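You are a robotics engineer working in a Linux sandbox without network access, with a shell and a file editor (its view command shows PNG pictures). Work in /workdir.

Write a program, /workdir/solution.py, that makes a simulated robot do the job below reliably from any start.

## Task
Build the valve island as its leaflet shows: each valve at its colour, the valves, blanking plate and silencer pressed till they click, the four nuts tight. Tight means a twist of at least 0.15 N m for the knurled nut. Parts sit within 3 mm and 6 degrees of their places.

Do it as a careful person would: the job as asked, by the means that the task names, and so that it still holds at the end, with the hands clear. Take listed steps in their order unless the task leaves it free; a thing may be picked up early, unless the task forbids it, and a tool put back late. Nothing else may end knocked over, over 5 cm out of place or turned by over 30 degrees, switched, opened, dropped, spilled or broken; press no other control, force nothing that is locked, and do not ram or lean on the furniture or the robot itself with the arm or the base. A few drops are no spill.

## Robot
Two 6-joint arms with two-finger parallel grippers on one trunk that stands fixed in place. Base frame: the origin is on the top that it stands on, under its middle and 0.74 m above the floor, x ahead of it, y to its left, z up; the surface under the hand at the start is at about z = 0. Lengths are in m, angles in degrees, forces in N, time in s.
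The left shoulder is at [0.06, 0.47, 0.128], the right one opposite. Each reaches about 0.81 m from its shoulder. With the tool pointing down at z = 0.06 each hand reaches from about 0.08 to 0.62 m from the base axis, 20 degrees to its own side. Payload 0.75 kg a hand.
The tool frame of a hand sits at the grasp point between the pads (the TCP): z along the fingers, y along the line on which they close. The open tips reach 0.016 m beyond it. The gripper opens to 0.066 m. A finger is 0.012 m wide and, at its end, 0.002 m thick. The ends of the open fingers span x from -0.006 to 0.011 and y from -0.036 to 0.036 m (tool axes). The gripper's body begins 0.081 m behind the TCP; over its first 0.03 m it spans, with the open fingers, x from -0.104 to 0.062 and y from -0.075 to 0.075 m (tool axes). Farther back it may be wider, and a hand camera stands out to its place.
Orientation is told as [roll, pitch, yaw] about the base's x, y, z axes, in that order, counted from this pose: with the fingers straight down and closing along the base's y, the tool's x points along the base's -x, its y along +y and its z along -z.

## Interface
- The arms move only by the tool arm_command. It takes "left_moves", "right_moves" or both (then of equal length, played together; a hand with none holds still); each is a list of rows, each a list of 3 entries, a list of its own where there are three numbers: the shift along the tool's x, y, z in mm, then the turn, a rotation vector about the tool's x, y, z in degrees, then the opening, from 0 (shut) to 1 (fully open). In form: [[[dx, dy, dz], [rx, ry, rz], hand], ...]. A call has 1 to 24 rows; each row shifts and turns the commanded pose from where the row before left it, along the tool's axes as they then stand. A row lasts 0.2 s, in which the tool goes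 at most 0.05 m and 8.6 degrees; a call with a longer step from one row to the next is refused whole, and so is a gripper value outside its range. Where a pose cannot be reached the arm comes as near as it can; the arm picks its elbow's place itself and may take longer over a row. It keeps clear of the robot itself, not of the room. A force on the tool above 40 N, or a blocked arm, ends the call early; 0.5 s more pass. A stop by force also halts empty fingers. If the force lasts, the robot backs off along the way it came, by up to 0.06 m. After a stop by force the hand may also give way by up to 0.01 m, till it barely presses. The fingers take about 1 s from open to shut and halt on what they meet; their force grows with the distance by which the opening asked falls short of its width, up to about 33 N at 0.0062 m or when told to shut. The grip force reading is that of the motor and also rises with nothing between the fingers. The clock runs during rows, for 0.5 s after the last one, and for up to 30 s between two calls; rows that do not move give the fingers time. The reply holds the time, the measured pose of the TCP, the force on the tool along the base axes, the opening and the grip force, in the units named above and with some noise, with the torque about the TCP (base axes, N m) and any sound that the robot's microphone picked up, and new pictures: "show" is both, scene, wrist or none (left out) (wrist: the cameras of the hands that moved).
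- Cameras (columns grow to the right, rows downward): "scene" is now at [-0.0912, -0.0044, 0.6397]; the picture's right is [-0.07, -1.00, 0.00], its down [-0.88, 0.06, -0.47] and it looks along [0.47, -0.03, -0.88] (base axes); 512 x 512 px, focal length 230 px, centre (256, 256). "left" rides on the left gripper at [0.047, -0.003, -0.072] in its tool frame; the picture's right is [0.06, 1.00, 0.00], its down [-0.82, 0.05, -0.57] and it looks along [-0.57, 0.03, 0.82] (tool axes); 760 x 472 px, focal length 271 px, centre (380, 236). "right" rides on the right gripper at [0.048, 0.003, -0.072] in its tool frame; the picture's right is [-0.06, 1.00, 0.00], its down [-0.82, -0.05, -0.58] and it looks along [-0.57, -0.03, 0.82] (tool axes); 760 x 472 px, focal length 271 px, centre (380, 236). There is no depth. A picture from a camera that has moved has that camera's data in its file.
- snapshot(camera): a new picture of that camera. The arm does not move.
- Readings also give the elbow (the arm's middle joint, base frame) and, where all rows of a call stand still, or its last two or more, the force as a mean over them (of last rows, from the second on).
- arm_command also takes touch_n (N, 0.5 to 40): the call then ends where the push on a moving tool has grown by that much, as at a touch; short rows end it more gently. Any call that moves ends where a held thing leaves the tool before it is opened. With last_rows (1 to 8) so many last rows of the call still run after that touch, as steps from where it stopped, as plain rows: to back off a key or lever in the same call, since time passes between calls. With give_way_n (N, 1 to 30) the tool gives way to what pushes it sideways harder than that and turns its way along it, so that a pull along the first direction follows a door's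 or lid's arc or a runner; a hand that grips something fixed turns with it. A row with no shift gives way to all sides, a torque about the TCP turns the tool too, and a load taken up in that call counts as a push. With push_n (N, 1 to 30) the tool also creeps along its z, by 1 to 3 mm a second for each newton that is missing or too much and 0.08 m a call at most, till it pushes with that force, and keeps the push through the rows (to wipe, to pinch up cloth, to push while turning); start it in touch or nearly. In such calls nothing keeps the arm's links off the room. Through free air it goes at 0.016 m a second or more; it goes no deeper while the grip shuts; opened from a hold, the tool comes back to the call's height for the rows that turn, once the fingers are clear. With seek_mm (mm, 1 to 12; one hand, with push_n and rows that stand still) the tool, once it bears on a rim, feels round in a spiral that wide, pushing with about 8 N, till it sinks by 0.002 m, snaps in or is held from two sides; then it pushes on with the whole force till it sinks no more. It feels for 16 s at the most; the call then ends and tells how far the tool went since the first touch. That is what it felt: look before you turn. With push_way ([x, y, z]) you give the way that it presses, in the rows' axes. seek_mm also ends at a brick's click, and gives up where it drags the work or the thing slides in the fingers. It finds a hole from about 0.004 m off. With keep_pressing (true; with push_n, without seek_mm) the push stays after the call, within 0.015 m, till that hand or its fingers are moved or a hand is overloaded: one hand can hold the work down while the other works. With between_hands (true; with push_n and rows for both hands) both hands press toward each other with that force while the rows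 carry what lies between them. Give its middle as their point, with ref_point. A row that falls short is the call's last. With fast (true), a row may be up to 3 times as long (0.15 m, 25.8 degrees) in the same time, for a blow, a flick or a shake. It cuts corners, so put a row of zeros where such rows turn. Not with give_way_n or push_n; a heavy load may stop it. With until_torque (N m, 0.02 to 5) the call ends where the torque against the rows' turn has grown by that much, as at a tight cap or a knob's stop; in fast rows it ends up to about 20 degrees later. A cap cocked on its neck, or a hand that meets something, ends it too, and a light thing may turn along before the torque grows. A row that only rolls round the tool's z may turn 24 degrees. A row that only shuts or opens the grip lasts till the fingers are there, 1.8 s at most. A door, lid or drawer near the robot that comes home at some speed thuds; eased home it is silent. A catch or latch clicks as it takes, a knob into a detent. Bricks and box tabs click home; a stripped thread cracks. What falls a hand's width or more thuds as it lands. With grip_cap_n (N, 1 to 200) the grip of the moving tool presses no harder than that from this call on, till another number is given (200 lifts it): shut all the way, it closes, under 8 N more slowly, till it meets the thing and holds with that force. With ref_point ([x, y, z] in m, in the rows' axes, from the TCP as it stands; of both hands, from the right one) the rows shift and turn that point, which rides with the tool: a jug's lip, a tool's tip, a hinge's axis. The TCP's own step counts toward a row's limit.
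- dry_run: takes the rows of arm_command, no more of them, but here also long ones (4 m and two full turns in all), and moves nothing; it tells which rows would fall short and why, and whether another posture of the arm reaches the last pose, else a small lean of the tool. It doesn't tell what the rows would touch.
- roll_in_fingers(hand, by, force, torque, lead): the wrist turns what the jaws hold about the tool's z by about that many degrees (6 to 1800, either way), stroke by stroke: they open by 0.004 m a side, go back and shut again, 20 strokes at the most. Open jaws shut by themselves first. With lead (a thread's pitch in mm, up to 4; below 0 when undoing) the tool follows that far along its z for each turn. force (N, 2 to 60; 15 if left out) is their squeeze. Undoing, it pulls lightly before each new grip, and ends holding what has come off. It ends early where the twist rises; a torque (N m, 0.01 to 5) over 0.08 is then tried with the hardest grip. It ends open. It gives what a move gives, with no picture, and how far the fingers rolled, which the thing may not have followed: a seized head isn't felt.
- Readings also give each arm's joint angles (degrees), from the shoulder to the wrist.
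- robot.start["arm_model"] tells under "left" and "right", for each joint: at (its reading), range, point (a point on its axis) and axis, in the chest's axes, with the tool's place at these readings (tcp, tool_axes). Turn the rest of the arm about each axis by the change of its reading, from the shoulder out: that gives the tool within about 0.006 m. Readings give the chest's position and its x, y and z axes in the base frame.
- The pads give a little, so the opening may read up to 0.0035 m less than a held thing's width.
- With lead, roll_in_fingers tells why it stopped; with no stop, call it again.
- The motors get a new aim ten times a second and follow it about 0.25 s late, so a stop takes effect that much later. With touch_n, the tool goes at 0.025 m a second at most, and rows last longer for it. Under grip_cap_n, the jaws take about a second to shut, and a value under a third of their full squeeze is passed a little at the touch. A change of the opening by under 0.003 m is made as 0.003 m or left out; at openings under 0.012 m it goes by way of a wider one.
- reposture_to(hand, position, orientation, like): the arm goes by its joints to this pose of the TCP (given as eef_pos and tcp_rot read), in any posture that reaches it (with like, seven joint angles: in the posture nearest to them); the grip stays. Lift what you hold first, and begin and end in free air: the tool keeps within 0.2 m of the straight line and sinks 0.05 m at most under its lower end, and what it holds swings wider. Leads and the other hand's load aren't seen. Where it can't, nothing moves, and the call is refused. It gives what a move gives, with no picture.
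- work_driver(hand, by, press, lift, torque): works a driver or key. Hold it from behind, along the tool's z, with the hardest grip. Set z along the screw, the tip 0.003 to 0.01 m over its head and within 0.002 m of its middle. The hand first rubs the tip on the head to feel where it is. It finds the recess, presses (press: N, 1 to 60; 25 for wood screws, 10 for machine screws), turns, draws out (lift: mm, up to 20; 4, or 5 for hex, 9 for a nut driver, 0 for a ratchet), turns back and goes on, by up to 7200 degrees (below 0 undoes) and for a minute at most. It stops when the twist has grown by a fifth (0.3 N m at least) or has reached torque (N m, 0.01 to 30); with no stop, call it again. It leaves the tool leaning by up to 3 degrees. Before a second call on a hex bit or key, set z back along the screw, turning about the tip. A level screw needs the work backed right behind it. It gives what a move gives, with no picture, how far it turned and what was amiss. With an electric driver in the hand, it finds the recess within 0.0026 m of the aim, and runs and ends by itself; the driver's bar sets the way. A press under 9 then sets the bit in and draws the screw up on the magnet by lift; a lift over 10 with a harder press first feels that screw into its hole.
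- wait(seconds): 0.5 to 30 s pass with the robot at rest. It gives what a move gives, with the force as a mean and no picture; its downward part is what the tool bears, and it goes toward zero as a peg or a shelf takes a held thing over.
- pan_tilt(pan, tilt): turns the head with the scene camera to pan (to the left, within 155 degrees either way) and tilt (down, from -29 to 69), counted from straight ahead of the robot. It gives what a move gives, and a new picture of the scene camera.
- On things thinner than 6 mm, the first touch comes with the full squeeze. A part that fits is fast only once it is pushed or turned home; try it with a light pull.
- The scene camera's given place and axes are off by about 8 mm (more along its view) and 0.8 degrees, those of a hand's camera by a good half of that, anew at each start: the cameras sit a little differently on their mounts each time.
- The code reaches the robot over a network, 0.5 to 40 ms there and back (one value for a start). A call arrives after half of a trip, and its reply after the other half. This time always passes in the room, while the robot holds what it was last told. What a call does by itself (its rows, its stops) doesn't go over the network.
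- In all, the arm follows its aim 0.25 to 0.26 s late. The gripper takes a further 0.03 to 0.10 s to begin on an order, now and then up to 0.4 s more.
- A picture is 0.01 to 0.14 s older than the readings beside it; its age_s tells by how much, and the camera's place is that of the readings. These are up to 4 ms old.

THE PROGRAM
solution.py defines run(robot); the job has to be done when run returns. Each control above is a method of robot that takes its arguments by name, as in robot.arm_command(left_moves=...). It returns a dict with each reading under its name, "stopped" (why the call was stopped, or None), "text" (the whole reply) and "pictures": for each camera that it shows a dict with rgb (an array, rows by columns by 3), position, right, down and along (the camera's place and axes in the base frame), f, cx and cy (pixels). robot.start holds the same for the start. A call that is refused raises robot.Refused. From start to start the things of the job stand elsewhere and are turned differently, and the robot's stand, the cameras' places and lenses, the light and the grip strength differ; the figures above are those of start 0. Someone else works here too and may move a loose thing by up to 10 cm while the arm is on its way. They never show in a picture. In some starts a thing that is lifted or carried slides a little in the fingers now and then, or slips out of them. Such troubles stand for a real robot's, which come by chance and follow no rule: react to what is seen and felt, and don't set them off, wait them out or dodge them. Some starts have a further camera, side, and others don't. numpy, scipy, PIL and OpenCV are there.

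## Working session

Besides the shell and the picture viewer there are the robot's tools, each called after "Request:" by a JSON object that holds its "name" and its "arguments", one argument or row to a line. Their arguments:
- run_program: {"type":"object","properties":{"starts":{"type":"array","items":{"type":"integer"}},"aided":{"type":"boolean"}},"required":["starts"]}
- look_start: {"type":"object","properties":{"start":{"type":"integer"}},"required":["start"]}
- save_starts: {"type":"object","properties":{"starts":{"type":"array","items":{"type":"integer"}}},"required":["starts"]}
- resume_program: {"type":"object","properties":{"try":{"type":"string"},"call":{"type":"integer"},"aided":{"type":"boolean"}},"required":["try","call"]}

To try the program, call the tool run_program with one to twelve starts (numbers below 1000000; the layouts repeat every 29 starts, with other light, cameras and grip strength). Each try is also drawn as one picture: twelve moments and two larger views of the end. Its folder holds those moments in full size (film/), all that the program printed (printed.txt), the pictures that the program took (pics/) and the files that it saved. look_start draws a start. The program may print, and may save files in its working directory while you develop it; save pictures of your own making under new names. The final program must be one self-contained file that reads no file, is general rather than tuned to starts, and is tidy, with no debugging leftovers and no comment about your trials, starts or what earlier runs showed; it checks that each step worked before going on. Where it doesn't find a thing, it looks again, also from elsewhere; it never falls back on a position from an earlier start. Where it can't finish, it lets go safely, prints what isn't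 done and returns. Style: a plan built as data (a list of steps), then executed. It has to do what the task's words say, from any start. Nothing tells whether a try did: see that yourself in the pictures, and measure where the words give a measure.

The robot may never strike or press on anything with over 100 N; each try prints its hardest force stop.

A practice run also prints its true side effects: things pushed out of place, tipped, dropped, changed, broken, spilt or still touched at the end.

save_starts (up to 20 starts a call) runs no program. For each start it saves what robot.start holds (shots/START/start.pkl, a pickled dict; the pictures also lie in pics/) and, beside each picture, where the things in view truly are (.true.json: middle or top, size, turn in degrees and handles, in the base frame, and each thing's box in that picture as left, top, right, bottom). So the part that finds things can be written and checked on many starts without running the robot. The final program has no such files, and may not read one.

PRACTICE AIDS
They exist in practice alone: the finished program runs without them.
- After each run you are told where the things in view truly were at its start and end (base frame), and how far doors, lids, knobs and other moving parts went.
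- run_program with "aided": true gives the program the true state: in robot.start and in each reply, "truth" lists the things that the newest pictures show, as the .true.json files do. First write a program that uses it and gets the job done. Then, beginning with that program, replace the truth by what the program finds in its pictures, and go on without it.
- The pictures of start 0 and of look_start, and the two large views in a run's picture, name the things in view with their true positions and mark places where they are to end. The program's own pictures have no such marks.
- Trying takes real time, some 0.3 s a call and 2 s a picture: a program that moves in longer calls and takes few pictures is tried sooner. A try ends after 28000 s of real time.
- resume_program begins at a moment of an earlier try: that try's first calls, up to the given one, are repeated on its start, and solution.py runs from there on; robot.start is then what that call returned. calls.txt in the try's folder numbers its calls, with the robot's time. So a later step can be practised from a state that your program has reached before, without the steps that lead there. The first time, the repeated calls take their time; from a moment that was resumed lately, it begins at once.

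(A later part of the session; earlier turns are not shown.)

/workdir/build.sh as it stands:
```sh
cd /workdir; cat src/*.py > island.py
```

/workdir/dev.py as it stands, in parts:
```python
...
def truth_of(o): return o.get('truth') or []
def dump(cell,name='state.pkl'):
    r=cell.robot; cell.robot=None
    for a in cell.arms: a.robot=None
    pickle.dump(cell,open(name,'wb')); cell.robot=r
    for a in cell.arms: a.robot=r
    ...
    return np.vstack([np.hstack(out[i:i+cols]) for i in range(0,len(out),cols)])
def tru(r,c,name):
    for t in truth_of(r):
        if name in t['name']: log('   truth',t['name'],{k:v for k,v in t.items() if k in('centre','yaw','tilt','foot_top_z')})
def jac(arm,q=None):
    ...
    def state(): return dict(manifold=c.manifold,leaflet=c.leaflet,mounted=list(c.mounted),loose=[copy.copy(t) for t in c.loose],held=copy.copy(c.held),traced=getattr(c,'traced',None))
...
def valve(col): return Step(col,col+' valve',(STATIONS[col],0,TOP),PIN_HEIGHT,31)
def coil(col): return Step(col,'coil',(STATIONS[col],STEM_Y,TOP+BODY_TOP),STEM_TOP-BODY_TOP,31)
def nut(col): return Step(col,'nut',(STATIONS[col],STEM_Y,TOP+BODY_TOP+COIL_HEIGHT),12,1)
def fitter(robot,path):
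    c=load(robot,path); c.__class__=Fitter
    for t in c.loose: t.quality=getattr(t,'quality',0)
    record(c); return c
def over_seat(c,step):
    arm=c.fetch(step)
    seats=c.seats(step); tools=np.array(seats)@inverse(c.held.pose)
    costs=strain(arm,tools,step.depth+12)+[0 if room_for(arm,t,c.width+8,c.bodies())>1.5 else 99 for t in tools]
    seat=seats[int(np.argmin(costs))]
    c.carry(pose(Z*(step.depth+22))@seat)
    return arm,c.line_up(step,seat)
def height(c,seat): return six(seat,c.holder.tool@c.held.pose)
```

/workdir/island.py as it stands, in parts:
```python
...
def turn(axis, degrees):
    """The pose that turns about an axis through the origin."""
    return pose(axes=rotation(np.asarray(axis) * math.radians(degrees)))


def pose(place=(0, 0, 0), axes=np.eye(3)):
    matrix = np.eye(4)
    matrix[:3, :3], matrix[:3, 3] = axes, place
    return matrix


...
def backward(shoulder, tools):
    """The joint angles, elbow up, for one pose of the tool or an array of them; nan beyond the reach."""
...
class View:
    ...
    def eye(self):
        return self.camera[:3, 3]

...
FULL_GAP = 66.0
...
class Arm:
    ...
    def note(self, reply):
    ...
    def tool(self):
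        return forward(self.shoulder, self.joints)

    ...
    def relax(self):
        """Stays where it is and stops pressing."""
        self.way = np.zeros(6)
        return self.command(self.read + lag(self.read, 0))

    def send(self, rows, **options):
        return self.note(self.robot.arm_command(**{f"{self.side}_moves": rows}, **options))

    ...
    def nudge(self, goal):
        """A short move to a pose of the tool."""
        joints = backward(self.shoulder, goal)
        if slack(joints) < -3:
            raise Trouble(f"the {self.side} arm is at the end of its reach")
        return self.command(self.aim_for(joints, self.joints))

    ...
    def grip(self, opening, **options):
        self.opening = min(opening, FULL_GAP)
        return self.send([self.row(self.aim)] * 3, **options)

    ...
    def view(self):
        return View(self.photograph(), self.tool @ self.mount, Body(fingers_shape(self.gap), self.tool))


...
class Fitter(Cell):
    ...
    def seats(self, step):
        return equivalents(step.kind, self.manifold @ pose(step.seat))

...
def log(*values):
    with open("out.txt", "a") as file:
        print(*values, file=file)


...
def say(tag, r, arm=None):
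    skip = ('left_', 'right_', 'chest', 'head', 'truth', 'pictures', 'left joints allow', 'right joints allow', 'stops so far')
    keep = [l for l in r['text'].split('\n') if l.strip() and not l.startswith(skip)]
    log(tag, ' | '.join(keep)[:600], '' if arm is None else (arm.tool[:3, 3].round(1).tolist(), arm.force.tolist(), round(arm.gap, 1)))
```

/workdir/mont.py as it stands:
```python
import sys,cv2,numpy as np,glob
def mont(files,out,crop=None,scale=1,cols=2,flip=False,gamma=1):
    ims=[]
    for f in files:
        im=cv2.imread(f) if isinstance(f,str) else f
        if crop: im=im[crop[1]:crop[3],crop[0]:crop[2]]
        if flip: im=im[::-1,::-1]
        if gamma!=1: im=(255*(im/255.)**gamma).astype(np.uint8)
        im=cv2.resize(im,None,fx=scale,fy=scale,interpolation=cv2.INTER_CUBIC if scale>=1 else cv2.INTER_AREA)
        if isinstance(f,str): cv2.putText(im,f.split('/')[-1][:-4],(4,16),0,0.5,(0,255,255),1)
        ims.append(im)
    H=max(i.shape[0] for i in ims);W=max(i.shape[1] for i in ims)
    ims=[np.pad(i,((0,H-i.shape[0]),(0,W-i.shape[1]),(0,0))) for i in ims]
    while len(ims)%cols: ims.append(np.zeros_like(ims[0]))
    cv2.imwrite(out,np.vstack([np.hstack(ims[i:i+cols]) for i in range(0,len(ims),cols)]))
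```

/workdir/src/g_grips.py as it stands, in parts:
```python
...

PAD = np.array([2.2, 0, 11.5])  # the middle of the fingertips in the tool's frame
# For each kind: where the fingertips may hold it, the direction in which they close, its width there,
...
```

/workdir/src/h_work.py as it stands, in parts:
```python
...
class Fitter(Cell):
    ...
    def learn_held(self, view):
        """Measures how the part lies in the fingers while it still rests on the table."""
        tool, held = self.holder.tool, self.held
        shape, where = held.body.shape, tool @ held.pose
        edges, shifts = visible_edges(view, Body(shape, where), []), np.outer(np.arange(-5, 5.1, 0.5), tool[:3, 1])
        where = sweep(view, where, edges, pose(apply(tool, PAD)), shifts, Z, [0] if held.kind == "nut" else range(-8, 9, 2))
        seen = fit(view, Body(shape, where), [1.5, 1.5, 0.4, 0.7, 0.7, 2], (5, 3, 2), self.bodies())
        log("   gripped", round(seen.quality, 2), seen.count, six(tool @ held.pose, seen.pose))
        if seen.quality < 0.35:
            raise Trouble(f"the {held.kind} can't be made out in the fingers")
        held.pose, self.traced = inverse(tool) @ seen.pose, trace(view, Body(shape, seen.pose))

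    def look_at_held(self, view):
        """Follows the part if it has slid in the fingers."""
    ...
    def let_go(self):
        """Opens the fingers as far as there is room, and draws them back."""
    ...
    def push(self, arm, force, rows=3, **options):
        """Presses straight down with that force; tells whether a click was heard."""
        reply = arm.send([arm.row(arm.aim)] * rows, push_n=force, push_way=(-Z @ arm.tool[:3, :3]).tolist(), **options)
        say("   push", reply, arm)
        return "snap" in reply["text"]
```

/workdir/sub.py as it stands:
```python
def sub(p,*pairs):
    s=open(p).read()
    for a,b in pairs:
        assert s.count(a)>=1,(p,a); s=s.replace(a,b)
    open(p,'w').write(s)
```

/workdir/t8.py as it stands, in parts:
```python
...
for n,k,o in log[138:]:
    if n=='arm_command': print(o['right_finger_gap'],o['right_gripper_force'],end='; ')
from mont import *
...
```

View /workdir/v/a.png

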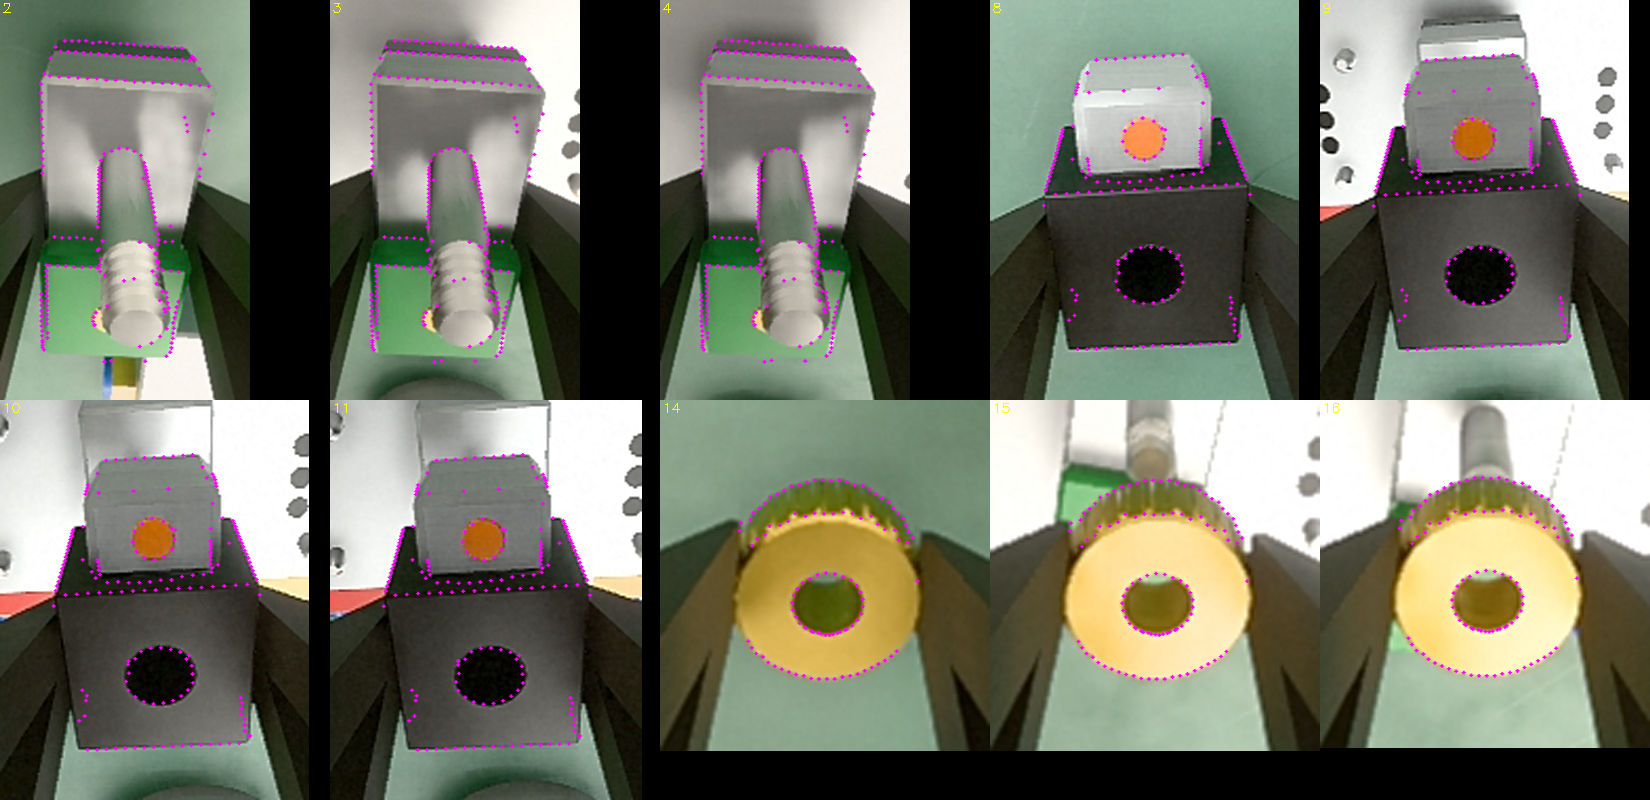

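```bash
cd /workdir && grep -n wait runs/029_start23/calls.txt runs/029_start36/calls.txt runs/028_*/calls.txt; sed -i 's/\[1.5, 1.5, 0.4, 0.7, 0.7, 2\]/[1.5, 1.5, 0.7, 0.7, 0.7, 2]/' src/h_work.py; sh build.sh; cat > solution.py <<'EOF'
import sys; sys.path.insert(0,'/workdir')
from dev import *
def run(robot):
    c=fitter(robot,'/workdir/runs/029_start23/state0.pkl')
    step=valve('green'); arm,seat=over_seat(c,step)
    c.push(arm,6,6); log(height(c,seat)); c.push(arm,30,10); log(height(c,seat)); say('relax',arm.relax(),arm)
    c.let_go(); c.mounted.append(step)
    step=coil('green'); arm,seat=over_seat(c,step)
    for k in range(3):
        c.push(arm,5,10); h=height(c,seat); log(h)
        if h[2]<2: break
    say('relax',arm.relax(),arm); c.look_at_held(arm.view())
    c.let_go(); c.mounted.append(step); tru(robot.snapshot(camera=arm.side),c,'coil')
    step=nut('green'); arm,seat=over_seat(c,step); tru(robot.snapshot(camera=arm.side),c,'nut'); tru(robot.snapshot(camera=arm.side),c,'green')
    dump(c); pickle.dump(seat,open('seat.pkl','wb')); robot.wait(seconds=.5)
    c.push(arm,5,6); log(height(c,seat)); say('relax',arm.relax(),arm); log(np.degrees(arm.joints).round(1)); tru(robot.snapshot(camera=arm.side),c,'nut')
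    for k in range(3):
        r=arm.note(robot.roll_in_fingers(hand=arm.side,by=1080,lead=1.25,torque=0.25)); say('roll',r,arm); log(np.degrees(arm.joints).round(1)); tru(robot.snapshot(camera=arm.side),c,'nut')
EOF
```

```text
runs/029_start23/calls.txt:54:54 142.8 s wait
runs/029_start36/calls.txt:52:52 131.6 s wait
runs/028_start31/calls.txt:51:51 125.2 s wait
runs/028_start34/calls.txt:51:51 125.7 s wait
runs/028_start42/calls.txt:53:53 128.9 s wait
```

Request:
{"name": "resume_program", "arguments": {
  "try": "029_start23",
  "call": 54,
  "aided": true
}}

```text
start 23: the program ran to its end; ended at 334 s after 86 calls; force stops 0; side effects: vi nut is still touched; picture: runs/030_start23/film.png
truly, at the start (base frame, m): valve manifold middle [0.204, -0.091, 0.025], turned -103.0 degrees; solenoid coil middle [0.393, -0.16, 0.014], turned 45.0 degrees; solenoid coil middle [0.29, -0.352, 0.014], turned -27.0 degrees; solenoid coil middle [0.333, -0.277, 0.014], turned 70.0 degrees; solenoid coil middle [0.054, -0.176, 0.014], turned 89.0 degrees; red valve middle [0.295, 0.29, 0.036], turned -83.0 degrees; knurled nut middle [0.344, 0.137, 0.007], turned -50.0 degrees; green valve middle [0.338, 0.044, 0.036], turned -105.0 degrees; knurled nut middle [0.377, 0.194, 0.007], turned 81.0 degrees; yellow valve middle [0.087, 0.231, 0.015], turned 129.0 degrees; knurled nut middle [0.497, 0.267, 0.007], turned 114.0 degrees; blue valve middle [0.197, 0.258, 0.015], turned -166.0 degrees; knurled nut middle [0.296, 0.403, 0.007], turned 147.0 degrees; silencer middle [0.417, -0.486, 0.009], turned 167.0 degrees; blanking plate middle [0.462, -0.318, 0.01], turned -22.0 degrees; valve island leaflet middle [0.627, -0.026, 0.133], turned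 -87.0 degrees
truly, at the end (base frame, m): valve manifold middle [0.204, -0.091, 0.025], turned -103.0 degrees; solenoid coil middle [0.24, -0.04, 0.08], turned -102.0 degrees; solenoid coil middle [0.29, -0.352, 0.014], turned -27.0 degrees; solenoid coil middle [0.333, -0.277, 0.014], turned 70.0 degrees; solenoid coil middle [0.054, -0.176, 0.014], turned 89.0 degrees; red valve middle [0.295, 0.29, 0.036], turned -83.0 degrees; knurled nut middle [0.344, 0.137, 0.007], turned -50.0 degrees; green valve middle [0.221, -0.036, 0.07], turned -103.0 degrees; knurled nut middle [0.377, 0.194, 0.007], turned 81.0 degrees; yellow valve middle [0.087, 0.231, 0.015], turned 129.0 degrees; knurled nut middle [0.234, -0.039, 0.109], turned -2.0 degrees; blue valve middle [0.197, 0.258, 0.015], turned -166.0 degrees; silencer middle [0.417, -0.486, 0.009], turned 167.0 degrees; blanking plate middle [0.462, -0.318, 0.01], turned -22.0 degrees; silencer holder middle [0.38, -0.405, 0.009], turned -90.0 degrees; valve island leaflet middle [0.627, -0.026, 0.133], turned -87.0 degrees
```

```bash
cd /workdir && grep -v "#view\|  miss" runs/030_start23/out.txt | sed 's/np.float64//g' | cut -c1-420; grep -n wait runs/030_start23/calls.txt
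```

```text
move green valve [340.  48.  36.] left 0.0 30 lean 0 None
   identify [340.  48.   0.] [('silencer', 0.61, (0.27)), ('silencer', 0.59, (0.4)), ('green valve', 0.55, (0.69))]
   near 0.65 [-0.19 -0.37 -0.31 -0.76  0.44 -0.44]
   gripped 0.65 119 [ 0.9   0.16  0.01 -0.12 -0.37 -0.64]
   held 0.9 261 [-0.   -0.09 -0.08 -0.04  0.02  0.03]
   island 0.9 190 [ 0.28  0.02  0.02  0.38 -0.05  0.12]
   rel [-0.87 -1.02 17.   -0.23  0.13 -0.11]
   held 0.88 255 [-0.01  0.01  0.01  0.02  0.02  0.02]
   island 0.84 150 [ 0.03 -0.31 -0.15  0.15  0.12 -0.08]
   rel [-0.4  -0.21  0.12  0.12 -0.12 -0.02]
   push time_s: 166.7 ([221.7, -32.2, 69.3], [3.4, -12.4, 1.8], 29.3)
[-0.22  0.61  1.89  0.53 -0.72 -0.02]
   push time_s: 169.2 | heard: snap ([221.6, -32.4, 66.9], [-3.3, 10.6, 32.8], 29.4)
[ 0.78  1.12 -0.46  1.53 -2.02 -0.24]
relax time_s: 170.0 ([222.0, -32.1, 67.0], [1.2, -3.5, -0.5], 29.4)
move coil [ 293. -347.   14.] right 0.0 28 lean 0 None
   identify [ 293. -347.    0.] [('coil', 0.74, (0.53)), ('coil', 0.74, (0.59)), ('holder', 0.68, (0.12))]
move coil [ 398. -157.   14.] right 0.0 28 lean 0 None
   identify [ 398. -157.    0.] [('coil', 0.83, (0.69)), ('coil', 0.83, (0.67)), ('holder', 0.69, (0.23))]
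   near 0.75 [ 0.14 -0.23 -0.14 -0.18 -0.07 -0.1 ]
   gripped 0.74 105 [-0.33 -0.21 -0.28 -0.1  -0.03 -0.01]
   slid? 0.76 0.8 [0.04 0.08 0.03 0.53 0.07 0.15]
   held 0.76 134 [ 0.03 -0.03  0.07 -0.07  0.04  0.06]
   island 0.89 303 [-0.11  0.43  0.26  0.9  -0.35  0.02]
   rel [-0.01  1.3  19.98 -1.08  0.48  0.16]
   slid? 0.76 0.76 [-0.02 -0.08 -0.   -0.22  0.07  0.03]
   held 0.76 134 [-0.02 -0.08 -0.   -0.24  0.05  0.  ]
   island 0.81 219 [-0.25 -0.3   0.31  0.31 -0.23 -0.24]
   rel [-0.18 -0.57 -0.46  0.58 -0.09  0.07]
   push time_s: 215.5 ([234.8, -35.4, 106.3], [-0.6, 2.0, 4.7], 27.0)
[ 0.26  0.27 13.05  0.69 -0.   -0.24]
   push time_s: 218.0 ([235.0, -35.4, 93.1], [-1.1, -0.2, 3.8], 27.0)
[ 0.1   0.43 -0.12  0.75  0.2  -0.3 ]
relax time_s: 218.7 ([235.0, -35.5, 93.0], [0.8, 3.7, -0.5], 27.0)
   slid? 0.73 0.76 [-0.02  0.37  0.02  1.42  0.03  0.02]
   held 0.73 128 [-0.03  0.05  0.03  0.03  0.11  0.1 ]
   truth solenoid coil {'centre': [0.24, -0.041, 0.08], 'yaw': -104.0, 'tilt': 0, 'foot_top_z': [0.066, 0.094]}
   truth solenoid coil {'centre': [0.29, -0.352, 0.014], 'yaw': -27.0, 'tilt': 0, 'foot_top_z': [0.0, 0.028]}
   truth solenoid coil {'centre': [0.333, -0.277, 0.014], 'yaw': 70.0, 'tilt': 0, 'foot_top_z': [0.0, 0.028]}
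   truth solenoid coil {'centre': [0.054, -0.176, 0.014], 'yaw': 89.0, 'tilt': 0, 'foot_top_z': [0.0, 0.028]}
move nut [499. 272.   7.] left 0.0 23 lean 0 None
   identify [499. 272.   0.] [('nut', 0.73, (0.85)), ('coil', 0.39, (0.1)), ('coil', 0.38, (0.09))]
   near 0.85 [ 0.11  0.34 -0.16 -0.09  0.06  0.  ]
   gripped 0.89 90 [ 0.47 -0.47  0.01 -0.25 -0.    0.  ]
   held 0.88 92 [-0.   -0.1  -0.14  0.12  0.01 -0.  ]
   island 0.8 299 [ 0.19  0.31  0.21 -0.    0.12  0.1 ]
   rel [ 0.24 -1.9  15.92  0.2  -0.04 -0.17]
   held 0.89 93 [ 0.   -0.01 -0.09  0.1  -0.01  0.  ]
   island 0.77 256 [ 0.1  -0.01  0.06 -0.07  0.14 -0.07]
   rel [0.01 0.   0.93 0.07 0.13 0.13]
   truth knurled nut {'centre': [0.344, 0.137, 0.007], 'yaw': -50.0, 'tilt': 0, 'foot_top_z': [0.0, 0.014]}
   truth knurled nut {'centre': [0.377, 0.194, 0.007], 'yaw': 81.0, 'tilt': 0, 'foot_top_z': [0.0, 0.014]}
   truth knurled nut {'centre': [0.234, -0.04, 0.118], 'yaw': 26.0, 'tilt': 0, 'foot_top_z': [0.111, 0.125]}
   truth knurled nut {'centre': [0.296, 0.403, 0.007], 'yaw': 147.0, 'tilt': 0, 'foot_top_z': [0.0, 0.014]}
   truth green valve {'centre': [0.221, -0.036, 0.07], 'yaw': -103.0, 'tilt': 0, 'foot_top_z': [0.034, 0.106]}
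   push time_s: 258.1 ([235.8, -35.2, 123.4], [7.2, -17.6, 8.1], 21.6)
[-0.42  0.53  7.54  0.86 -0.88  0.24]
relax time_s: 258.8 ([235.8, -35.2, 123.4], [-3.6, 9.9, -6.8], 21.6)
[-70.8  38.6  51.9  -0.3  88.4 122.6]
   truth knurled nut {'centre': [0.344, 0.137, 0.007], 'yaw': -50.0, 'tilt': 0, 'foot_top_z': [0.0, 0.014]}
   truth knurled nut {'centre': [0.377, 0.194, 0.007], 'yaw': 81.0, 'tilt': 0, 'foot_top_z': [0.0, 0.014]}
   truth knurled nut {'centre': [0.234, -0.039, 0.109], 'yaw': 27.0, 'tilt': 0, 'foot_top_z': [0.102, 0.116]}
   truth knurled nut {'centre': [0.296, 0.403, 0.007], 'yaw': 147.0, 'tilt': 0, 'foot_top_z': [0.0, 0.014]}
roll time_s: 285.6 | fingers rolled: 33.0 | strokes: 4 | stopped: the arm has no room for the strokes ([236.0, -33.7, 118.9], [-2.3, 6.9, -0.8], 22.0)
[-71.1  38.5  53.    0.6  87.7 164.7]
   truth knurled nut {'centre': [0.344, 0.137, 0.007], 'yaw': -50.0, 'tilt': 0, 'foot_top_z': [0.0, 0.014]}
   truth knurled nut {'centre': [0.377, 0.194, 0.007], 'yaw': 81.0, 'tilt': 0, 'foot_top_z': [0.0, 0.014]}
   truth knurled nut {'centre': [0.234, -0.039, 0.109], 'yaw': -2.0, 'tilt': 0, 'foot_top_z': [0.102, 0.116]}
   truth knurled nut {'centre': [0.296, 0.403, 0.007], 'yaw': 147.0, 'tilt': 0, 'foot_top_z': [0.0, 0.014]}
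roll time_s: 309.5 | fingers rolled: 3.0 | strokes: 3 | stopped: the arm has no room for the strokes ([236.5, -33.5, 118.3], [-2.5, 9.2, -5.7], 22.3)
[-71.4  38.1  53.7   1.7  87.  174.9]
   truth knurled nut {'centre': [0.344, 0.137, 0.007], 'yaw': -50.0, 'tilt': 0, 'foot_top_z': [0.0, 0.014]}
   truth knurled nut {'centre': [0.377, 0.194, 0.007], 'yaw': 81.0, 'tilt': 0, 'foot_top_z': [0.0, 0.014]}
   truth knurled nut {'centre': [0.234, -0.039, 0.109], 'yaw': -2.0, 'tilt': 0, 'foot_top_z': [0.102, 0.116]}
   truth knurled nut {'centre': [0.296, 0.403, 0.007], 'yaw': 147.0, 'tilt': 0, 'foot_top_z': [0.0, 0.014]}
roll time_s: 334.3 | fingers rolled: 3.0 | strokes: 3 | stopped: the arm has no room for the strokes ([235.8, -32.7, 118.1], [4.0, -11.8, 6.0], 22.3)
[-71.7  38.2  53.7   2.3  87.3 175.1]
   truth knurled nut {'centre': [0.344, 0.137, 0.007], 'yaw': -50.0, 'tilt': 0, 'foot_top_z': [0.0, 0.014]}
   truth knurled nut {'centre': [0.377, 0.194, 0.007], 'yaw': 81.0, 'tilt': 0, 'foot_top_z': [0.0, 0.014]}
   truth knurled nut {'centre': [0.234, -0.039, 0.109], 'yaw': -2.0, 'tilt': 0, 'foot_top_z': [0.102, 0.116]}
   truth knurled nut {'centre': [0.296, 0.403, 0.007], 'yaw': 147.0, 'tilt': 0, 'foot_top_z': [0.0, 0.014]}
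54:54 142.8 s wait
131:131 256.4 s wait
```

```bash
cd /workdir && python - <<'EOF'
from sub import sub
sub('src/g_grips.py',('PAD = np.array([2.2, 0, 11.5])','PAD = np.array([0, 0, 11.5])'))
sub('dev.py',("    seat=seats[int(np.argmin(costs))]","    if step.kind=='nut': costs=costs+np.abs(np.degrees(backward(arm.shoulder,tools)[:,5])+45)/20\n    seat=seats[int(np.nanargmin(costs))]"),
("def tru(r,c,name):\n    for t in truth_of(r):\n        if name in t['name']:","def tru(r,c,name,high=False):\n    for t in truth_of(r):\n        if name in t['name'] and (not high or t['centre'][2]>.04):"))
EOF
sh build.sh; sed -n 105,135p runs/030_start23/calls.txt | tr '\n' ';'; cat > solution.py <<'EOF'
import sys; sys.path.insert(0,'/workdir')
from dev import *
def run(robot):
    c=fitter(robot,'/workdir/runs/029_start23/state0.pkl')
    step=valve('green'); arm,seat=over_seat(c,step)
    c.push(arm,6,6); log(height(c,seat)); c.push(arm,30,10); log(height(c,seat)); say('relax',arm.relax(),arm)
    c.let_go(); c.mounted.append(step)
    step=coil('green'); arm,seat=over_seat(c,step)
    for k in range(3):
        c.push(arm,5,18); h=height(c,seat); log(h)
        if h[2]<2: break
    say('relax',arm.relax(),arm)
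    c.let_go(); c.mounted.append(step)
    step=nut('green'); arm,seat=over_seat(c,step); log('in hand',c.held.pose[:3,3])
    c.push(arm,5,6); log(height(c,seat)); say('relax',arm.relax(),arm); log(np.degrees(arm.joints).round(1)); tru(robot.snapshot(camera=arm.side),c,'nut',1)
    dump(c); pickle.dump(seat,open('seat.pkl','wb')); robot.wait(seconds=.5)
    for k in range(4):
        r=arm.note(robot.roll_in_fingers(hand=arm.side,by=1080,lead=1.25,torque=0.25)); say('roll',r,arm); log(np.degrees(arm.joints).round(1)); tru(robot.snapshot(camera=arm.side),c,'nut',1)
EOF
```

```text
105 228.8 s arm_command;106 230.3 s arm_command;107 234.6 s arm_command;108 234.7 s snapshot;109 238.2 s arm_command;110 238.3 s snapshot;111 239.4 s arm_command;112 240.1 s reposture_to;113 241.6 s arm_command;114 241.6 s snapshot;115 243.4 s arm_command;116 247.2 s arm_command;117 247.2 s snapshot;118 248.5 s arm_command;119 249.2 s reposture_to;120 250.0 s reposture_to;121 250.7 s reposture_to;122 251.5 s reposture_to;123 252.2 s reposture_to;124 253.0 s reposture_to;125 253.7 s reposture_to;126 254.4 s reposture_to;127 255.2 s reposture_to;128 255.2 s snapshot;129 255.4 s snapshot;130 255.4 s snapshot;131 256.4 s wait;132 258.1 s arm_command;133 258.8 s reposture_to;134 258.8 s snapshot;135 285.6 s roll_in_fingers;
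```

Request:
{"name": "resume_program", "arguments": {
  "try": "029_start23",
  "call": 54,
  "aided": true
}}

```text
start 23: the program ran to its end; ended at 374 s after 81 calls; force stops 0; side effects: vi nut is still touched; picture: runs/031_start23/film.png
truly, at the start (base frame, m): valve manifold middle [0.204, -0.091, 0.025], turned -103.0 degrees; solenoid coil middle [0.393, -0.16, 0.014], turned 45.0 degrees; solenoid coil middle [0.29, -0.352, 0.014], turned -27.0 degrees; solenoid coil middle [0.333, -0.277, 0.014], turned 70.0 degrees; solenoid coil middle [0.054, -0.176, 0.014], turned 89.0 degrees; red valve middle [0.295, 0.29, 0.036], turned -83.0 degrees; knurled nut middle [0.344, 0.137, 0.007], turned -50.0 degrees; green valve middle [0.338, 0.044, 0.036], turned -105.0 degrees; knurled nut middle [0.377, 0.194, 0.007], turned 81.0 degrees; yellow valve middle [0.087, 0.231, 0.015], turned 129.0 degrees; knurled nut middle [0.497, 0.267, 0.007], turned 114.0 degrees; blue valve middle [0.197, 0.258, 0.015], turned -166.0 degrees; knurled nut middle [0.296, 0.403, 0.007], turned 147.0 degrees; silencer middle [0.417, -0.486, 0.009], turned 167.0 degrees; blanking plate middle [0.462, -0.318, 0.01], turned -22.0 degrees; valve island leaflet middle [0.627, -0.026, 0.133], turned -87.0 degrees
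truly, at the end (base frame, m): valve manifold middle [0.204, -0.091, 0.025], turned -103.0 degrees; solenoid coil middle [0.24, -0.041, 0.08], turned -104.0 degrees; solenoid coil middle [0.29, -0.352, 0.014], turned -27.0 degrees; solenoid coil middle [0.333, -0.277, 0.014], turned 70.0 degrees; solenoid coil middle [0.054, -0.176, 0.014], turned 89.0 degrees; red valve middle [0.295, 0.29, 0.036], turned -83.0 degrees; knurled nut middle [0.344, 0.137, 0.007], turned -50.0 degrees; green valve middle [0.221, -0.036, 0.07], turned -103.0 degrees; knurled nut middle [0.377, 0.194, 0.007], turned 81.0 degrees; yellow valve middle [0.087, 0.231, 0.015], turned 129.0 degrees; knurled nut middle [0.234, -0.039, 0.108], turned -79.0 degrees; blue valve middle [0.197, 0.258, 0.015], turned -166.0 degrees; silencer middle [0.417, -0.486, 0.009], turned 167.0 degrees; blanking plate middle [0.462, -0.318, 0.01], turned -22.0 degrees; silencer holder middle [0.38, -0.405, 0.009], turned -90.0 degrees; valve island leaflet middle [0.627, -0.026, 0.133], turned -87.0 degrees
```

```bash
cd /workdir && grep -v "#view\|  miss\|slid?\|identify" runs/031_start23/out.txt | sed 's/np.float64//g' | cut -c1-420 | tail -32; grep -n wait runs/031_start23/calls.txt
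```

```text
   island 0.78 210 [-0.05 -0.31 -0.07  0.29 -0.27  0.07]
   rel [ 0.02 -0.48  0.41  1.02  0.11  0.22]
   push time_s: 216.9 ([238.0, -36.0, 92.7], [0.6, 3.9, 9.3], 27.0)
[ 0.14  1.13  0.07  1.1   0.4  -0.16]
relax time_s: 217.7 ([238.0, -36.0, 92.5], [1.6, 3.2, -1.7], 27.0)
move nut [499. 272.   7.] left 0.0 23 lean 0 None
   near 0.87 [-0.22  0.11 -0.08 -0.07  0.02 -0.  ]
   gripped 0.86 85 [ 0.1  -0.17 -0.04 -0.05 -0.02  0.  ]
   held 0.96 98 [-0.03  0.09  0.2  -0.1  -0.   -0.  ]
   island 0.86 356 [-0.25 -0.64  0.4  -0.81  0.17 -0.14]
   rel [-2.29  3.09 16.34 -0.86 -0.44 -0.17]
   held 0.95 97 [-0.    0.04  0.02  0.12 -0.    0.  ]
   island 0.85 297 [ 0.26  0.3   0.28 -0.67  0.06  0.07]
   rel [-0.09 -0.18 -0.7   0.44 -0.1   0.16]
in hand [-0.05 -0.16 20.74]
   push time_s: 255.8 ([237.6, -35.7, 123.2], [6.7, -19.8, 7.5], 21.4)
[-0.22  0.6   8.32 -0.16  0.3   0.06]
relax time_s: 256.5 ([237.6, -35.7, 123.3], [-4.9, 12.5, -7.7], 21.4)
[-70.3  40.1  49.2  -1.1  90.8 -36.9]
   truth knurled nut {'centre': [0.234, -0.039, 0.109], 'yaw': -173.0, 'tilt': 0, 'foot_top_z': [0.102, 0.116]}
roll time_s: 287.6 | fingers rolled: 205.0 | strokes: 5 | stopped: the arm has no room for the strokes ([236.4, -34.0, 122.9], [1.4, -3.9, 0.6], 21.8)
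[-70.5  40.   49.5  -0.7  91.1 165. ]
   truth knurled nut {'centre': [0.234, -0.039, 0.109], 'yaw': -17.0, 'tilt': 0, 'foot_top_z': [0.102, 0.116]}
roll time_s: 324.4 | fingers rolled: 63.0 | strokes: 4 | stopped: the arm has no room for the strokes ([236.9, -33.6, 121.3], [-1.2, 2.6, 0.7], 21.8)
[-70.6  39.8  50.1  -0.4  90.5 174.8]
   truth knurled nut {'centre': [0.234, -0.039, 0.108], 'yaw': -78.0, 'tilt': 0, 'foot_top_z': [0.101, 0.115]}
roll time_s: 349.8 | fingers rolled: 3.0 | strokes: 3 | stopped: the arm has no room for the strokes ([236.5, -33.0, 122.4], [-0.7, 2.8, -0.3], 21.8)
[-70.6  39.8  49.9  -0.3  90.9 175. ]
   truth knurled nut {'centre': [0.234, -0.039, 0.108], 'yaw': -79.0, 'tilt': 0, 'foot_top_z': [0.101, 0.115]}
roll time_s: 374.1 | fingers rolled: 3.0 | strokes: 3 | stopped: the arm has no room for the strokes ([236.0, -32.5, 122.1], [0.1, 3.2, -0.1], 21.8)
[-70.8  39.9  49.9  -0.   91.1 174.9]
   truth knurled nut {'centre': [0.234, -0.039, 0.108], 'yaw': -79.0, 'tilt': 0, 'foot_top_z': [0.101, 0.115]}
54:54 142.8 s wait
127:127 257.5 s wait
```

```bash
cd /workdir && cat > solution.py <<'EOF'
import sys; sys.path.insert(0,'/workdir')
from dev import *
def roll(arm,to,step=24,**o):
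    by=to-math.degrees(arm.aim[5]); n=math.ceil(abs(by)/step); arm.aim=arm.aim+np.eye(6)[5]*math.radians(by)
    r=arm.send([[[0,0,0],[0,0,by/n],arm.opening/FULL_GAP]]*n,**o)
    return r
def run(robot):
    c=fitter(robot,'/workdir/runs/031_start23/state.pkl'); arm=c.holder
    def rep(tag,r): say(tag,r,arm); log('    j6',round(math.degrees(arm.read[5]),1),'M',r[arm.side+'_moment'],'grip',r[arm.side+'_gripper_force'])
    base=arm.tool
    for k in range(10):
        r=roll(arm,160,until_torque=0.2); rep('fwd',r); tru(robot.snapshot(camera=arm.side),c,'nut',1)
        if r['stopped']:
            rep('wait',robot.wait(seconds=.5))
            if k>3: break
        arm.relax(); arm.grip(31); r=roll(arm,-160); 
        arm.nudge(pose(-Z*1.1*(k+1))@base@turn(Z,math.degrees(arm.read[5])-math.degrees(backward(arm.shoulder,base)[5]-arm.offsets[5])))
        rep('back',arm.grip(0))
    dump(c)
EOF
```

```text
(no output)
```

Request:
{"name": "resume_program", "arguments": {
  "try": "031_start23",
  "call": 127,
  "aided": true
}}

```text
start 23: the program ran to its end; ended at 339 s after 52 calls; force stops 0; side effects: vi nut is still touched; picture: runs/032_start23/film.png
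truly, at the start (base frame, m): valve manifold middle [0.204, -0.091, 0.025], turned -103.0 degrees; solenoid coil middle [0.393, -0.16, 0.014], turned 45.0 degrees; solenoid coil middle [0.29, -0.352, 0.014], turned -27.0 degrees; solenoid coil middle [0.333, -0.277, 0.014], turned 70.0 degrees; solenoid coil middle [0.054, -0.176, 0.014], turned 89.0 degrees; red valve middle [0.295, 0.29, 0.036], turned -83.0 degrees; knurled nut middle [0.344, 0.137, 0.007], turned -50.0 degrees; green valve middle [0.338, 0.044, 0.036], turned -105.0 degrees; knurled nut middle [0.377, 0.194, 0.007], turned 81.0 degrees; yellow valve middle [0.087, 0.231, 0.015], turned 129.0 degrees; knurled nut middle [0.497, 0.267, 0.007], turned 114.0 degrees; blue valve middle [0.197, 0.258, 0.015], turned -166.0 degrees; knurled nut middle [0.296, 0.403, 0.007], turned 147.0 degrees; silencer middle [0.417, -0.486, 0.009], turned 167.0 degrees; blanking plate middle [0.462, -0.318, 0.01], turned -22.0 degrees; valve island leaflet middle [0.627, -0.026, 0.133], turned -87.0 degrees
truly, at the end (base frame, m): valve manifold middle [0.204, -0.09, 0.025], turned -103.0 degrees; solenoid coil middle [0.24, -0.04, 0.08], turned -103.0 degrees; solenoid coil middle [0.29, -0.352, 0.014], turned -27.0 degrees; solenoid coil middle [0.333, -0.277, 0.014], turned 70.0 degrees; solenoid coil middle [0.054, -0.176, 0.014], turned 89.0 degrees; red valve middle [0.295, 0.29, 0.036], turned -83.0 degrees; knurled nut middle [0.344, 0.137, 0.007], turned -50.0 degrees; green valve middle [0.22, -0.034, 0.07], turned -103.0 degrees; knurled nut middle [0.377, 0.194, 0.007], turned 81.0 degrees; yellow valve middle [0.087, 0.231, 0.015], turned 129.0 degrees; knurled nut middle [0.234, -0.038, 0.101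], turned 115.0 degrees; blue valve middle [0.197, 0.258, 0.015], turned -166.0 degrees; silencer middle [0.417, -0.486, 0.009], turned 167.0 degrees; blanking plate middle [0.462, -0.318, 0.01], turned -22.0 degrees; silencer holder middle [0.38, -0.405, 0.009], turned -90.0 degrees; valve island leaflet middle [0.627, -0.026, 0.133], turned -87.0 degrees
```

```bash
cd /workdir && cat runs/032_start23/out.txt | cut -c1-300 | sed "s/truth knurled nut//; s/'tilt': 0, //"
```

```text
fwd time_s: 259.8 ([238.2, -36.4, 122.8], [-1.2, 4.1, -7.4], 21.3)
    j6 159.5 M [0.31, -0.01, 0.01] grip 32.7
    {'centre': [0.234, -0.039, 0.108], 'yaw': -9.0, 'foot_top_z': [0.101, 0.115]}
back time_s: 267.6 ([238.1, -35.8, 122.1], [0.9, -5.9, 0.4], 21.6)
    j6 -159.7 M [0.16, -0.15, 0.01] grip 32.7
fwd time_s: 270.9 ([237.8, -35.8, 120.9], [-1.8, 7.2, -2.8], 21.6)
    j6 159.5 M [-0.22, -0.16, 0.03] grip 33.0
    {'centre': [0.234, -0.039, 0.107], 'yaw': 31.0, 'foot_top_z': [0.1, 0.114]}
back time_s: 278.8 ([238.1, -33.2, 117.3], [-3.6, 9.7, -3.4], 21.8)
    j6 -159.6 M [-0.27, -0.11, 0.0] grip 33.2
fwd time_s: 282.1 ([235.5, -32.3, 116.2], [5.9, -13.9, 5.4], 21.8)
    j6 159.5 M [0.12, -0.21, 0.02] grip 33.4
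    {'centre': [0.234, -0.037, 0.106], 'yaw': 74.0, 'foot_top_z': [0.099, 0.113]}
back time_s: 290.5 ([237.1, -35.9, 121.8], [4.1, -8.9, 0.4], 21.1)
    j6 -159.4 M [0.26, 0.05, 0.01] grip 33.0
fwd time_s: 293.8 ([239.0, -35.6, 120.9], [0.2, -3.3, -5.3], 21.1)
    j6 159.4 M [0.29, 0.11, 0.05] grip 33.1
    {'centre': [0.234, -0.038, 0.105], 'yaw': 115.0, 'foot_top_z': [0.098, 0.112]}
back time_s: 302.1 ([237.6, -35.3, 119.2], [-4.5, 10.0, -0.3], 21.8)
    j6 -159.8 M [-0.23, -0.28, 0.07] grip 33.2
fwd time_s: 305.4 ([238.1, -35.1, 118.2], [-1.7, 9.0, -1.1], 21.7)
    j6 159.6 M [0.19, -0.28, 0.01] grip 33.2
    {'centre': [0.234, -0.038, 0.104], 'yaw': 156.0, 'foot_top_z': [0.097, 0.111]}
back time_s: 313.2 ([237.6, -35.0, 117.4], [9.6, -23.8, 0.6], 21.7)
    j6 -159.6 M [0.29, 0.19, 0.0] grip 33.1
fwd time_s: 316.5 ([236.5, -34.5, 117.5], [2.5, -6.9, -2.2], 21.6)
    j6 159.5 M [0.28, 0.12, 0.0] grip 33.0
    {'centre': [0.232, -0.037, 0.103], 'yaw': -161.0, 'tilt': 1, 'foot_top_z': [0.096, 0.111]}
back time_s: 324.7 ([237.6, -36.0, 117.1], [-5.8, 16.1, 0.7], 21.3)
    j6 -159.6 M [-0.26, 0.09, -0.03] grip 32.9
fwd time_s: 328.0 ([238.5, -35.6, 116.2], [2.5, -4.6, 5.5], 21.3)
    j6 159.5 M [0.35, 0.01, 0.0] grip 33.2
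    {'centre': [0.234, -0.038, 0.102], 'yaw': -121.0, 'foot_top_z': [0.095, 0.109]}
back time_s: 335.8 ([238.0, -35.1, 114.6], [7.8, -22.3, 1.5], 21.8)
    j6 -159.8 M [0.34, 0.16, 0.0] grip 32.8
fwd time_s: 337.9 | stopped in row 8 (left hand): the torque grew by the amount asked; the commanded pose is now the measured one ([236.7, -33.2, 114.6], [0.7, -0.9, 1.9], 21.3)
    j6 -16.8 M [0.3, 0.02, -0.24] grip 32.8
    {'centre': [0.234, -0.038, 0.101], 'yaw': 115.0, 'foot_top_z': [0.094, 0.108]}
wait time_s: 338.9 ([236.7, -33.2, 114.6], [0.7, -0.9, 1.9], 21.3)
    j6 -16.8 M [0.29, -0.01, -0.17] grip 32.5
```

```bash
cd /workdir && cat > solution.py <<'EOF'
import sys; sys.path.insert(0,'/workdir')
from dev import *
def roll(arm,to,step=24,**o):
    by=to-math.degrees(arm.aim[5]); n=math.ceil(abs(by)/step); arm.aim=arm.aim+np.eye(6)[5]*math.radians(by)
    r=arm.send([[[0,0,0],[0,0,by/n],arm.opening/FULL_GAP]]*n,**o)
    return r
def run(robot):
    c=fitter(robot,'/workdir/runs/031_start23/state.pkl'); arm=c.holder
    def rep(tag,r): say(tag,r,arm); log('    j6',round(math.degrees(arm.read[5]),1),'M',r[arm.side+'_moment'][2])
    z0=arm.tool[2,3]; turns=0
    for k in range(10):
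        j=arm.read[5]; high=arm.tool[2,3]-(z0-1.25*turns); log('high',round(high,1))
        r=roll(arm,160,until_torque=0.25,**(dict(push_n=3) if high>-0.5 else {})); rep('fwd',r); tru(robot.snapshot(camera=arm.side),c,'nut',1)
        turns+=(arm.read[5]-j)/2/math.pi
        arm.relax()
        if r['stopped']: break
        arm.grip(31); r=roll(arm,-160); arm.grip(0)
    for t in (0.35,0.5,0.8):
        arm.grip(31); roll(arm,-100); arm.grip(0)
        r=roll(arm,0,step=6,until_torque=t); rep('more',r); tru(robot.snapshot(camera=arm.side),c,'nut',1); arm.relax()
    dump(c)
EOF
```

```text
(no output)
```

Request:
{"name": "resume_program", "arguments": {
  "try": "031_start23",
  "call": 127,
  "aided": true
}}

```text
start 23: the program ran to its end; ended at 362 s after 63 calls; force stops 0; side effects: none; picture: runs/033_start23/film.png
truly, at the start (base frame, m): valve manifold middle [0.204, -0.091, 0.025], turned -103.0 degrees; solenoid coil middle [0.393, -0.16, 0.014], turned 45.0 degrees; solenoid coil middle [0.29, -0.352, 0.014], turned -27.0 degrees; solenoid coil middle [0.333, -0.277, 0.014], turned 70.0 degrees; solenoid coil middle [0.054, -0.176, 0.014], turned 89.0 degrees; red valve middle [0.295, 0.29, 0.036], turned -83.0 degrees; knurled nut middle [0.344, 0.137, 0.007], turned -50.0 degrees; green valve middle [0.338, 0.044, 0.036], turned -105.0 degrees; knurled nut middle [0.377, 0.194, 0.007], turned 81.0 degrees; yellow valve middle [0.087, 0.231, 0.015], turned 129.0 degrees; knurled nut middle [0.497, 0.267, 0.007], turned 114.0 degrees; blue valve middle [0.197, 0.258, 0.015], turned -166.0 degrees; knurled nut middle [0.296, 0.403, 0.007], turned 147.0 degrees; silencer middle [0.417, -0.486, 0.009], turned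 167.0 degrees; blanking plate middle [0.462, -0.318, 0.01], turned -22.0 degrees; valve island leaflet middle [0.627, -0.026, 0.133], turned -87.0 degrees
truly, at the end (base frame, m): valve manifold middle [0.209, -0.096, 0.025], turned -105.0 degrees; solenoid coil middle [0.247, -0.047, 0.08], turned -106.0 degrees; solenoid coil middle [0.29, -0.352, 0.014], turned -27.0 degrees; solenoid coil middle [0.333, -0.277, 0.014], turned 70.0 degrees; solenoid coil middle [0.054, -0.176, 0.014], turned 89.0 degrees; red valve middle [0.295, 0.29, 0.036], turned -83.0 degrees; knurled nut middle [0.344, 0.137, 0.007], turned -50.0 degrees; green valve middle [0.227, -0.041, 0.07], turned -105.0 degrees; knurled nut middle [0.377, 0.194, 0.007], turned 81.0 degrees; yellow valve middle [0.087, 0.231, 0.015], turned 129.0 degrees; knurled nut middle [0.241, -0.045, 0.101], turned 149.0 degrees; blue valve middle [0.197, 0.258, 0.015], turned -166.0 degrees; knurled nut middle [0.296, 0.403, 0.007], turned 147.0 degrees; silencer middle [0.417, -0.486, 0.009], turned 167.0 degrees; blanking plate middle [0.462, -0.318, 0.01], turned -22.0 degrees; silencer holder middle [0.38, -0.405, 0.009], turned -90.0 degrees
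```

```bash
cd /workdir && cat runs/033_start23/out.txt | cut -c1-300 | sed "s/truth knurled nut//; s/'tilt': 0, //" | paste -sd' ' | sed 's/high/\nhigh/g; s/more/\nmore/g; s/  */ /g'
```

```text
high 0.0 fwd time_s: 259.8 ([238.1, -36.4, 122.6], [1.6, -4.8, 6.7], 21.3) j6 159.8 M 0.01 {'centre': [0.234, -0.039, 0.108], 'yaw': -8.0, 'foot_top_z': [0.101, 0.115]} 
high 1.0 fwd time_s: 270.2 ([238.4, -36.8, 122.1], [-0.4, 3.2, 3.2], 21.3) j6 159.5 M 0.0 {'centre': [0.234, -0.039, 0.107], 'yaw': 29.0, 'foot_top_z': [0.1, 0.114]} 
high 1.6 fwd time_s: 280.6 ([237.8, -36.2, 121.4], [-2.4, 8.0, 0.9], 21.8) j6 159.4 M 0.03 {'centre': [0.234, -0.039, 0.106], 'yaw': 67.0, 'foot_top_z': [0.099, 0.113]} 
high 1.3 fwd time_s: 290.5 ([237.9, -35.9, 120.5], [-2.4, 7.1, 0.6], 21.3) j6 159.5 M 0.03 {'centre': [0.234, -0.039, 0.105], 'yaw': 113.0, 'foot_top_z': [0.098, 0.112]} 
high 1.1 fwd time_s: 300.5 ([238.1, -35.8, 118.6], [2.1, -6.2, 13.3], 21.3) j6 159.6 M 0.06 {'centre': [0.234, -0.039, 0.104], 'yaw': 146.0, 'foot_top_z': [0.097, 0.111]} 
high -0.9 fwd time_s: 310.9 ([237.6, -35.3, 117.5], [-0.8, 2.1, 0.5], 21.6) j6 159.5 M 0.01 {'centre': [0.234, -0.039, 0.103], 'yaw': 179.0, 'foot_top_z': [0.095, 0.11]} 
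high -0.8 fwd time_s: 321.5 ([236.9, -34.3, 116.9], [-5.4, 15.6, -3.2], 21.8) j6 159.2 M 0.04 {'centre': [0.234, -0.039, 0.101], 'yaw': -145.0, 'foot_top_z': [0.094, 0.108]} 
high 1.0 fwd time_s: 330.1 | stopped in row 6 (left hand): the torque grew by the amount asked; the commanded pose is now the measured one ([238.7, -35.2, 116.2], [3.0, -9.4, 6.5], 21.6) j6 -77.0 M 0.04 {'centre': [0.234, -0.039, 0.101], 'yaw': 171.0, 'foot_top_z': [0.094, 0.108]} 
more time_s: 340.9 ([237.6, -35.2, 116.2], [-2.0, 5.3, 0.2], 21.6) j6 -1.1 M 0.15 {'centre': [0.234, -0.039, 0.101], 'yaw': 151.0, 'foot_top_z': [0.094, 0.108]} 
more time_s: 351.9 | stopped in row 16 (left hand): the held thing left the tool; the commanded pose is now the measured one ([236.6, -28.0, 117.4], [2.2, -10.0, 4.8], 0.0) j6 -14.2 M 0.05 {'centre': [0.241, -0.045, 0.101], 'yaw': 149.0, 'foot_top_z': [0.094, 0.108]} 
more time_s: 361.5 ([237.7, -27.0, 118.4], [2.4, -5.4, 0.5], 0.0) j6 -0.4 M 0.01 {'centre': [0.241, -0.045, 0.101], 'yaw': 149.0, 'foot_top_z': [0.094, 0.108]}
```

```bash
cd /workdir && awk '$2>318 && $2<331' runs/033_start23/calls.txt | tr '\n' ';'; cat > solution.py <<'EOF'
import sys; sys.path.insert(0,'/workdir')
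from dev import *
def roll(arm,by,step=24,**o):
    n=math.ceil(abs(by)/step); arm.aim=arm.aim+np.eye(6)[5]*math.radians(by)
    return arm.send([[[0,0,0],[0,0,by/n],arm.opening/FULL_GAP]]*n,**o)
def run(robot):
    c=fitter(robot,'/workdir/runs/031_start23/state.pkl'); arm=c.holder; arm.relax()
    def rep(r):
        t=[t for t in truth_of(robot.snapshot(camera=arm.side)) if 'nut' in t['name'] and t['centre'][2]>.05][0]
        log(round(math.degrees(arm.read[5]),1),'M',r[arm.side+'_moment'][2],'yaw',t['yaw'],t['centre'][:2],arm.tool[:3,3].round(1),round(arm.gap,1),r['stopped'] or '')
    rep(roll(arm,20))
    for k in range(20): rep(roll(arm,5))
    rep(robot.wait(seconds=2))
    rep(arm.grip(31))
EOF
```

```text
163 318.2 s arm_command;164 321.5 s arm_command;165 321.5 s snapshot;166 322.2 s reposture_to;167 323.9 s arm_command;168 327.2 s arm_command;169 328.5 s arm_command;170 330.1 s arm_command;171 330.1 s snapshot;172 330.9 s reposture_to;
```

Request:
{"name": "resume_program", "arguments": {
  "try": "033_start23",
  "call": 169,
  "aided": true
}}

```text
start 23: the program ran to its end; ended at 349 s after 47 calls; force stops 0; side effects: none; picture: runs/034_start23/film.png
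truly, at the start (base frame, m): valve manifold middle [0.204, -0.091, 0.025], turned -103.0 degrees; solenoid coil middle [0.393, -0.16, 0.014], turned 45.0 degrees; solenoid coil middle [0.29, -0.352, 0.014], turned -27.0 degrees; solenoid coil middle [0.333, -0.277, 0.014], turned 70.0 degrees; solenoid coil middle [0.054, -0.176, 0.014], turned 89.0 degrees; red valve middle [0.295, 0.29, 0.036], turned -83.0 degrees; knurled nut middle [0.344, 0.137, 0.007], turned -50.0 degrees; green valve middle [0.338, 0.044, 0.036], turned -105.0 degrees; knurled nut middle [0.377, 0.194, 0.007], turned 81.0 degrees; yellow valve middle [0.087, 0.231, 0.015], turned 129.0 degrees; knurled nut middle [0.497, 0.267, 0.007], turned 114.0 degrees; blue valve middle [0.197, 0.258, 0.015], turned -166.0 degrees; knurled nut middle [0.296, 0.403, 0.007], turned 147.0 degrees; silencer middle [0.417, -0.486, 0.009], turned 167.0 degrees; blanking plate middle [0.462, -0.318, 0.01], turned -22.0 degrees; valve island leaflet middle [0.627, -0.026, 0.133], turned -87.0 degrees
truly, at the end (base frame, m): valve manifold middle [0.204, -0.091, 0.025], turned -103.0 degrees; solenoid coil middle [0.24, -0.041, 0.08], turned -104.0 degrees; solenoid coil middle [0.29, -0.352, 0.014], turned -27.0 degrees; solenoid coil middle [0.333, -0.277, 0.014], turned 70.0 degrees; solenoid coil middle [0.054, -0.176, 0.014], turned 89.0 degrees; red valve middle [0.295, 0.29, 0.036], turned -83.0 degrees; knurled nut middle [0.344, 0.137, 0.007], turned -50.0 degrees; green valve middle [0.221, -0.036, 0.07], turned -103.0 degrees; knurled nut middle [0.377, 0.194, 0.007], turned 81.0 degrees; yellow valve middle [0.087, 0.231, 0.015], turned 129.0 degrees; knurled nut middle [0.234, -0.039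, 0.101], turned 151.0 degrees; blue valve middle [0.197, 0.258, 0.015], turned -166.0 degrees; knurled nut middle [0.296, 0.403, 0.007], turned 147.0 degrees; silencer middle [0.417, -0.486, 0.009], turned 167.0 degrees; blanking plate middle [0.462, -0.318, 0.01], turned -22.0 degrees; silencer holder middle [0.38, -0.405, 0.009], turned -90.0 degrees
```

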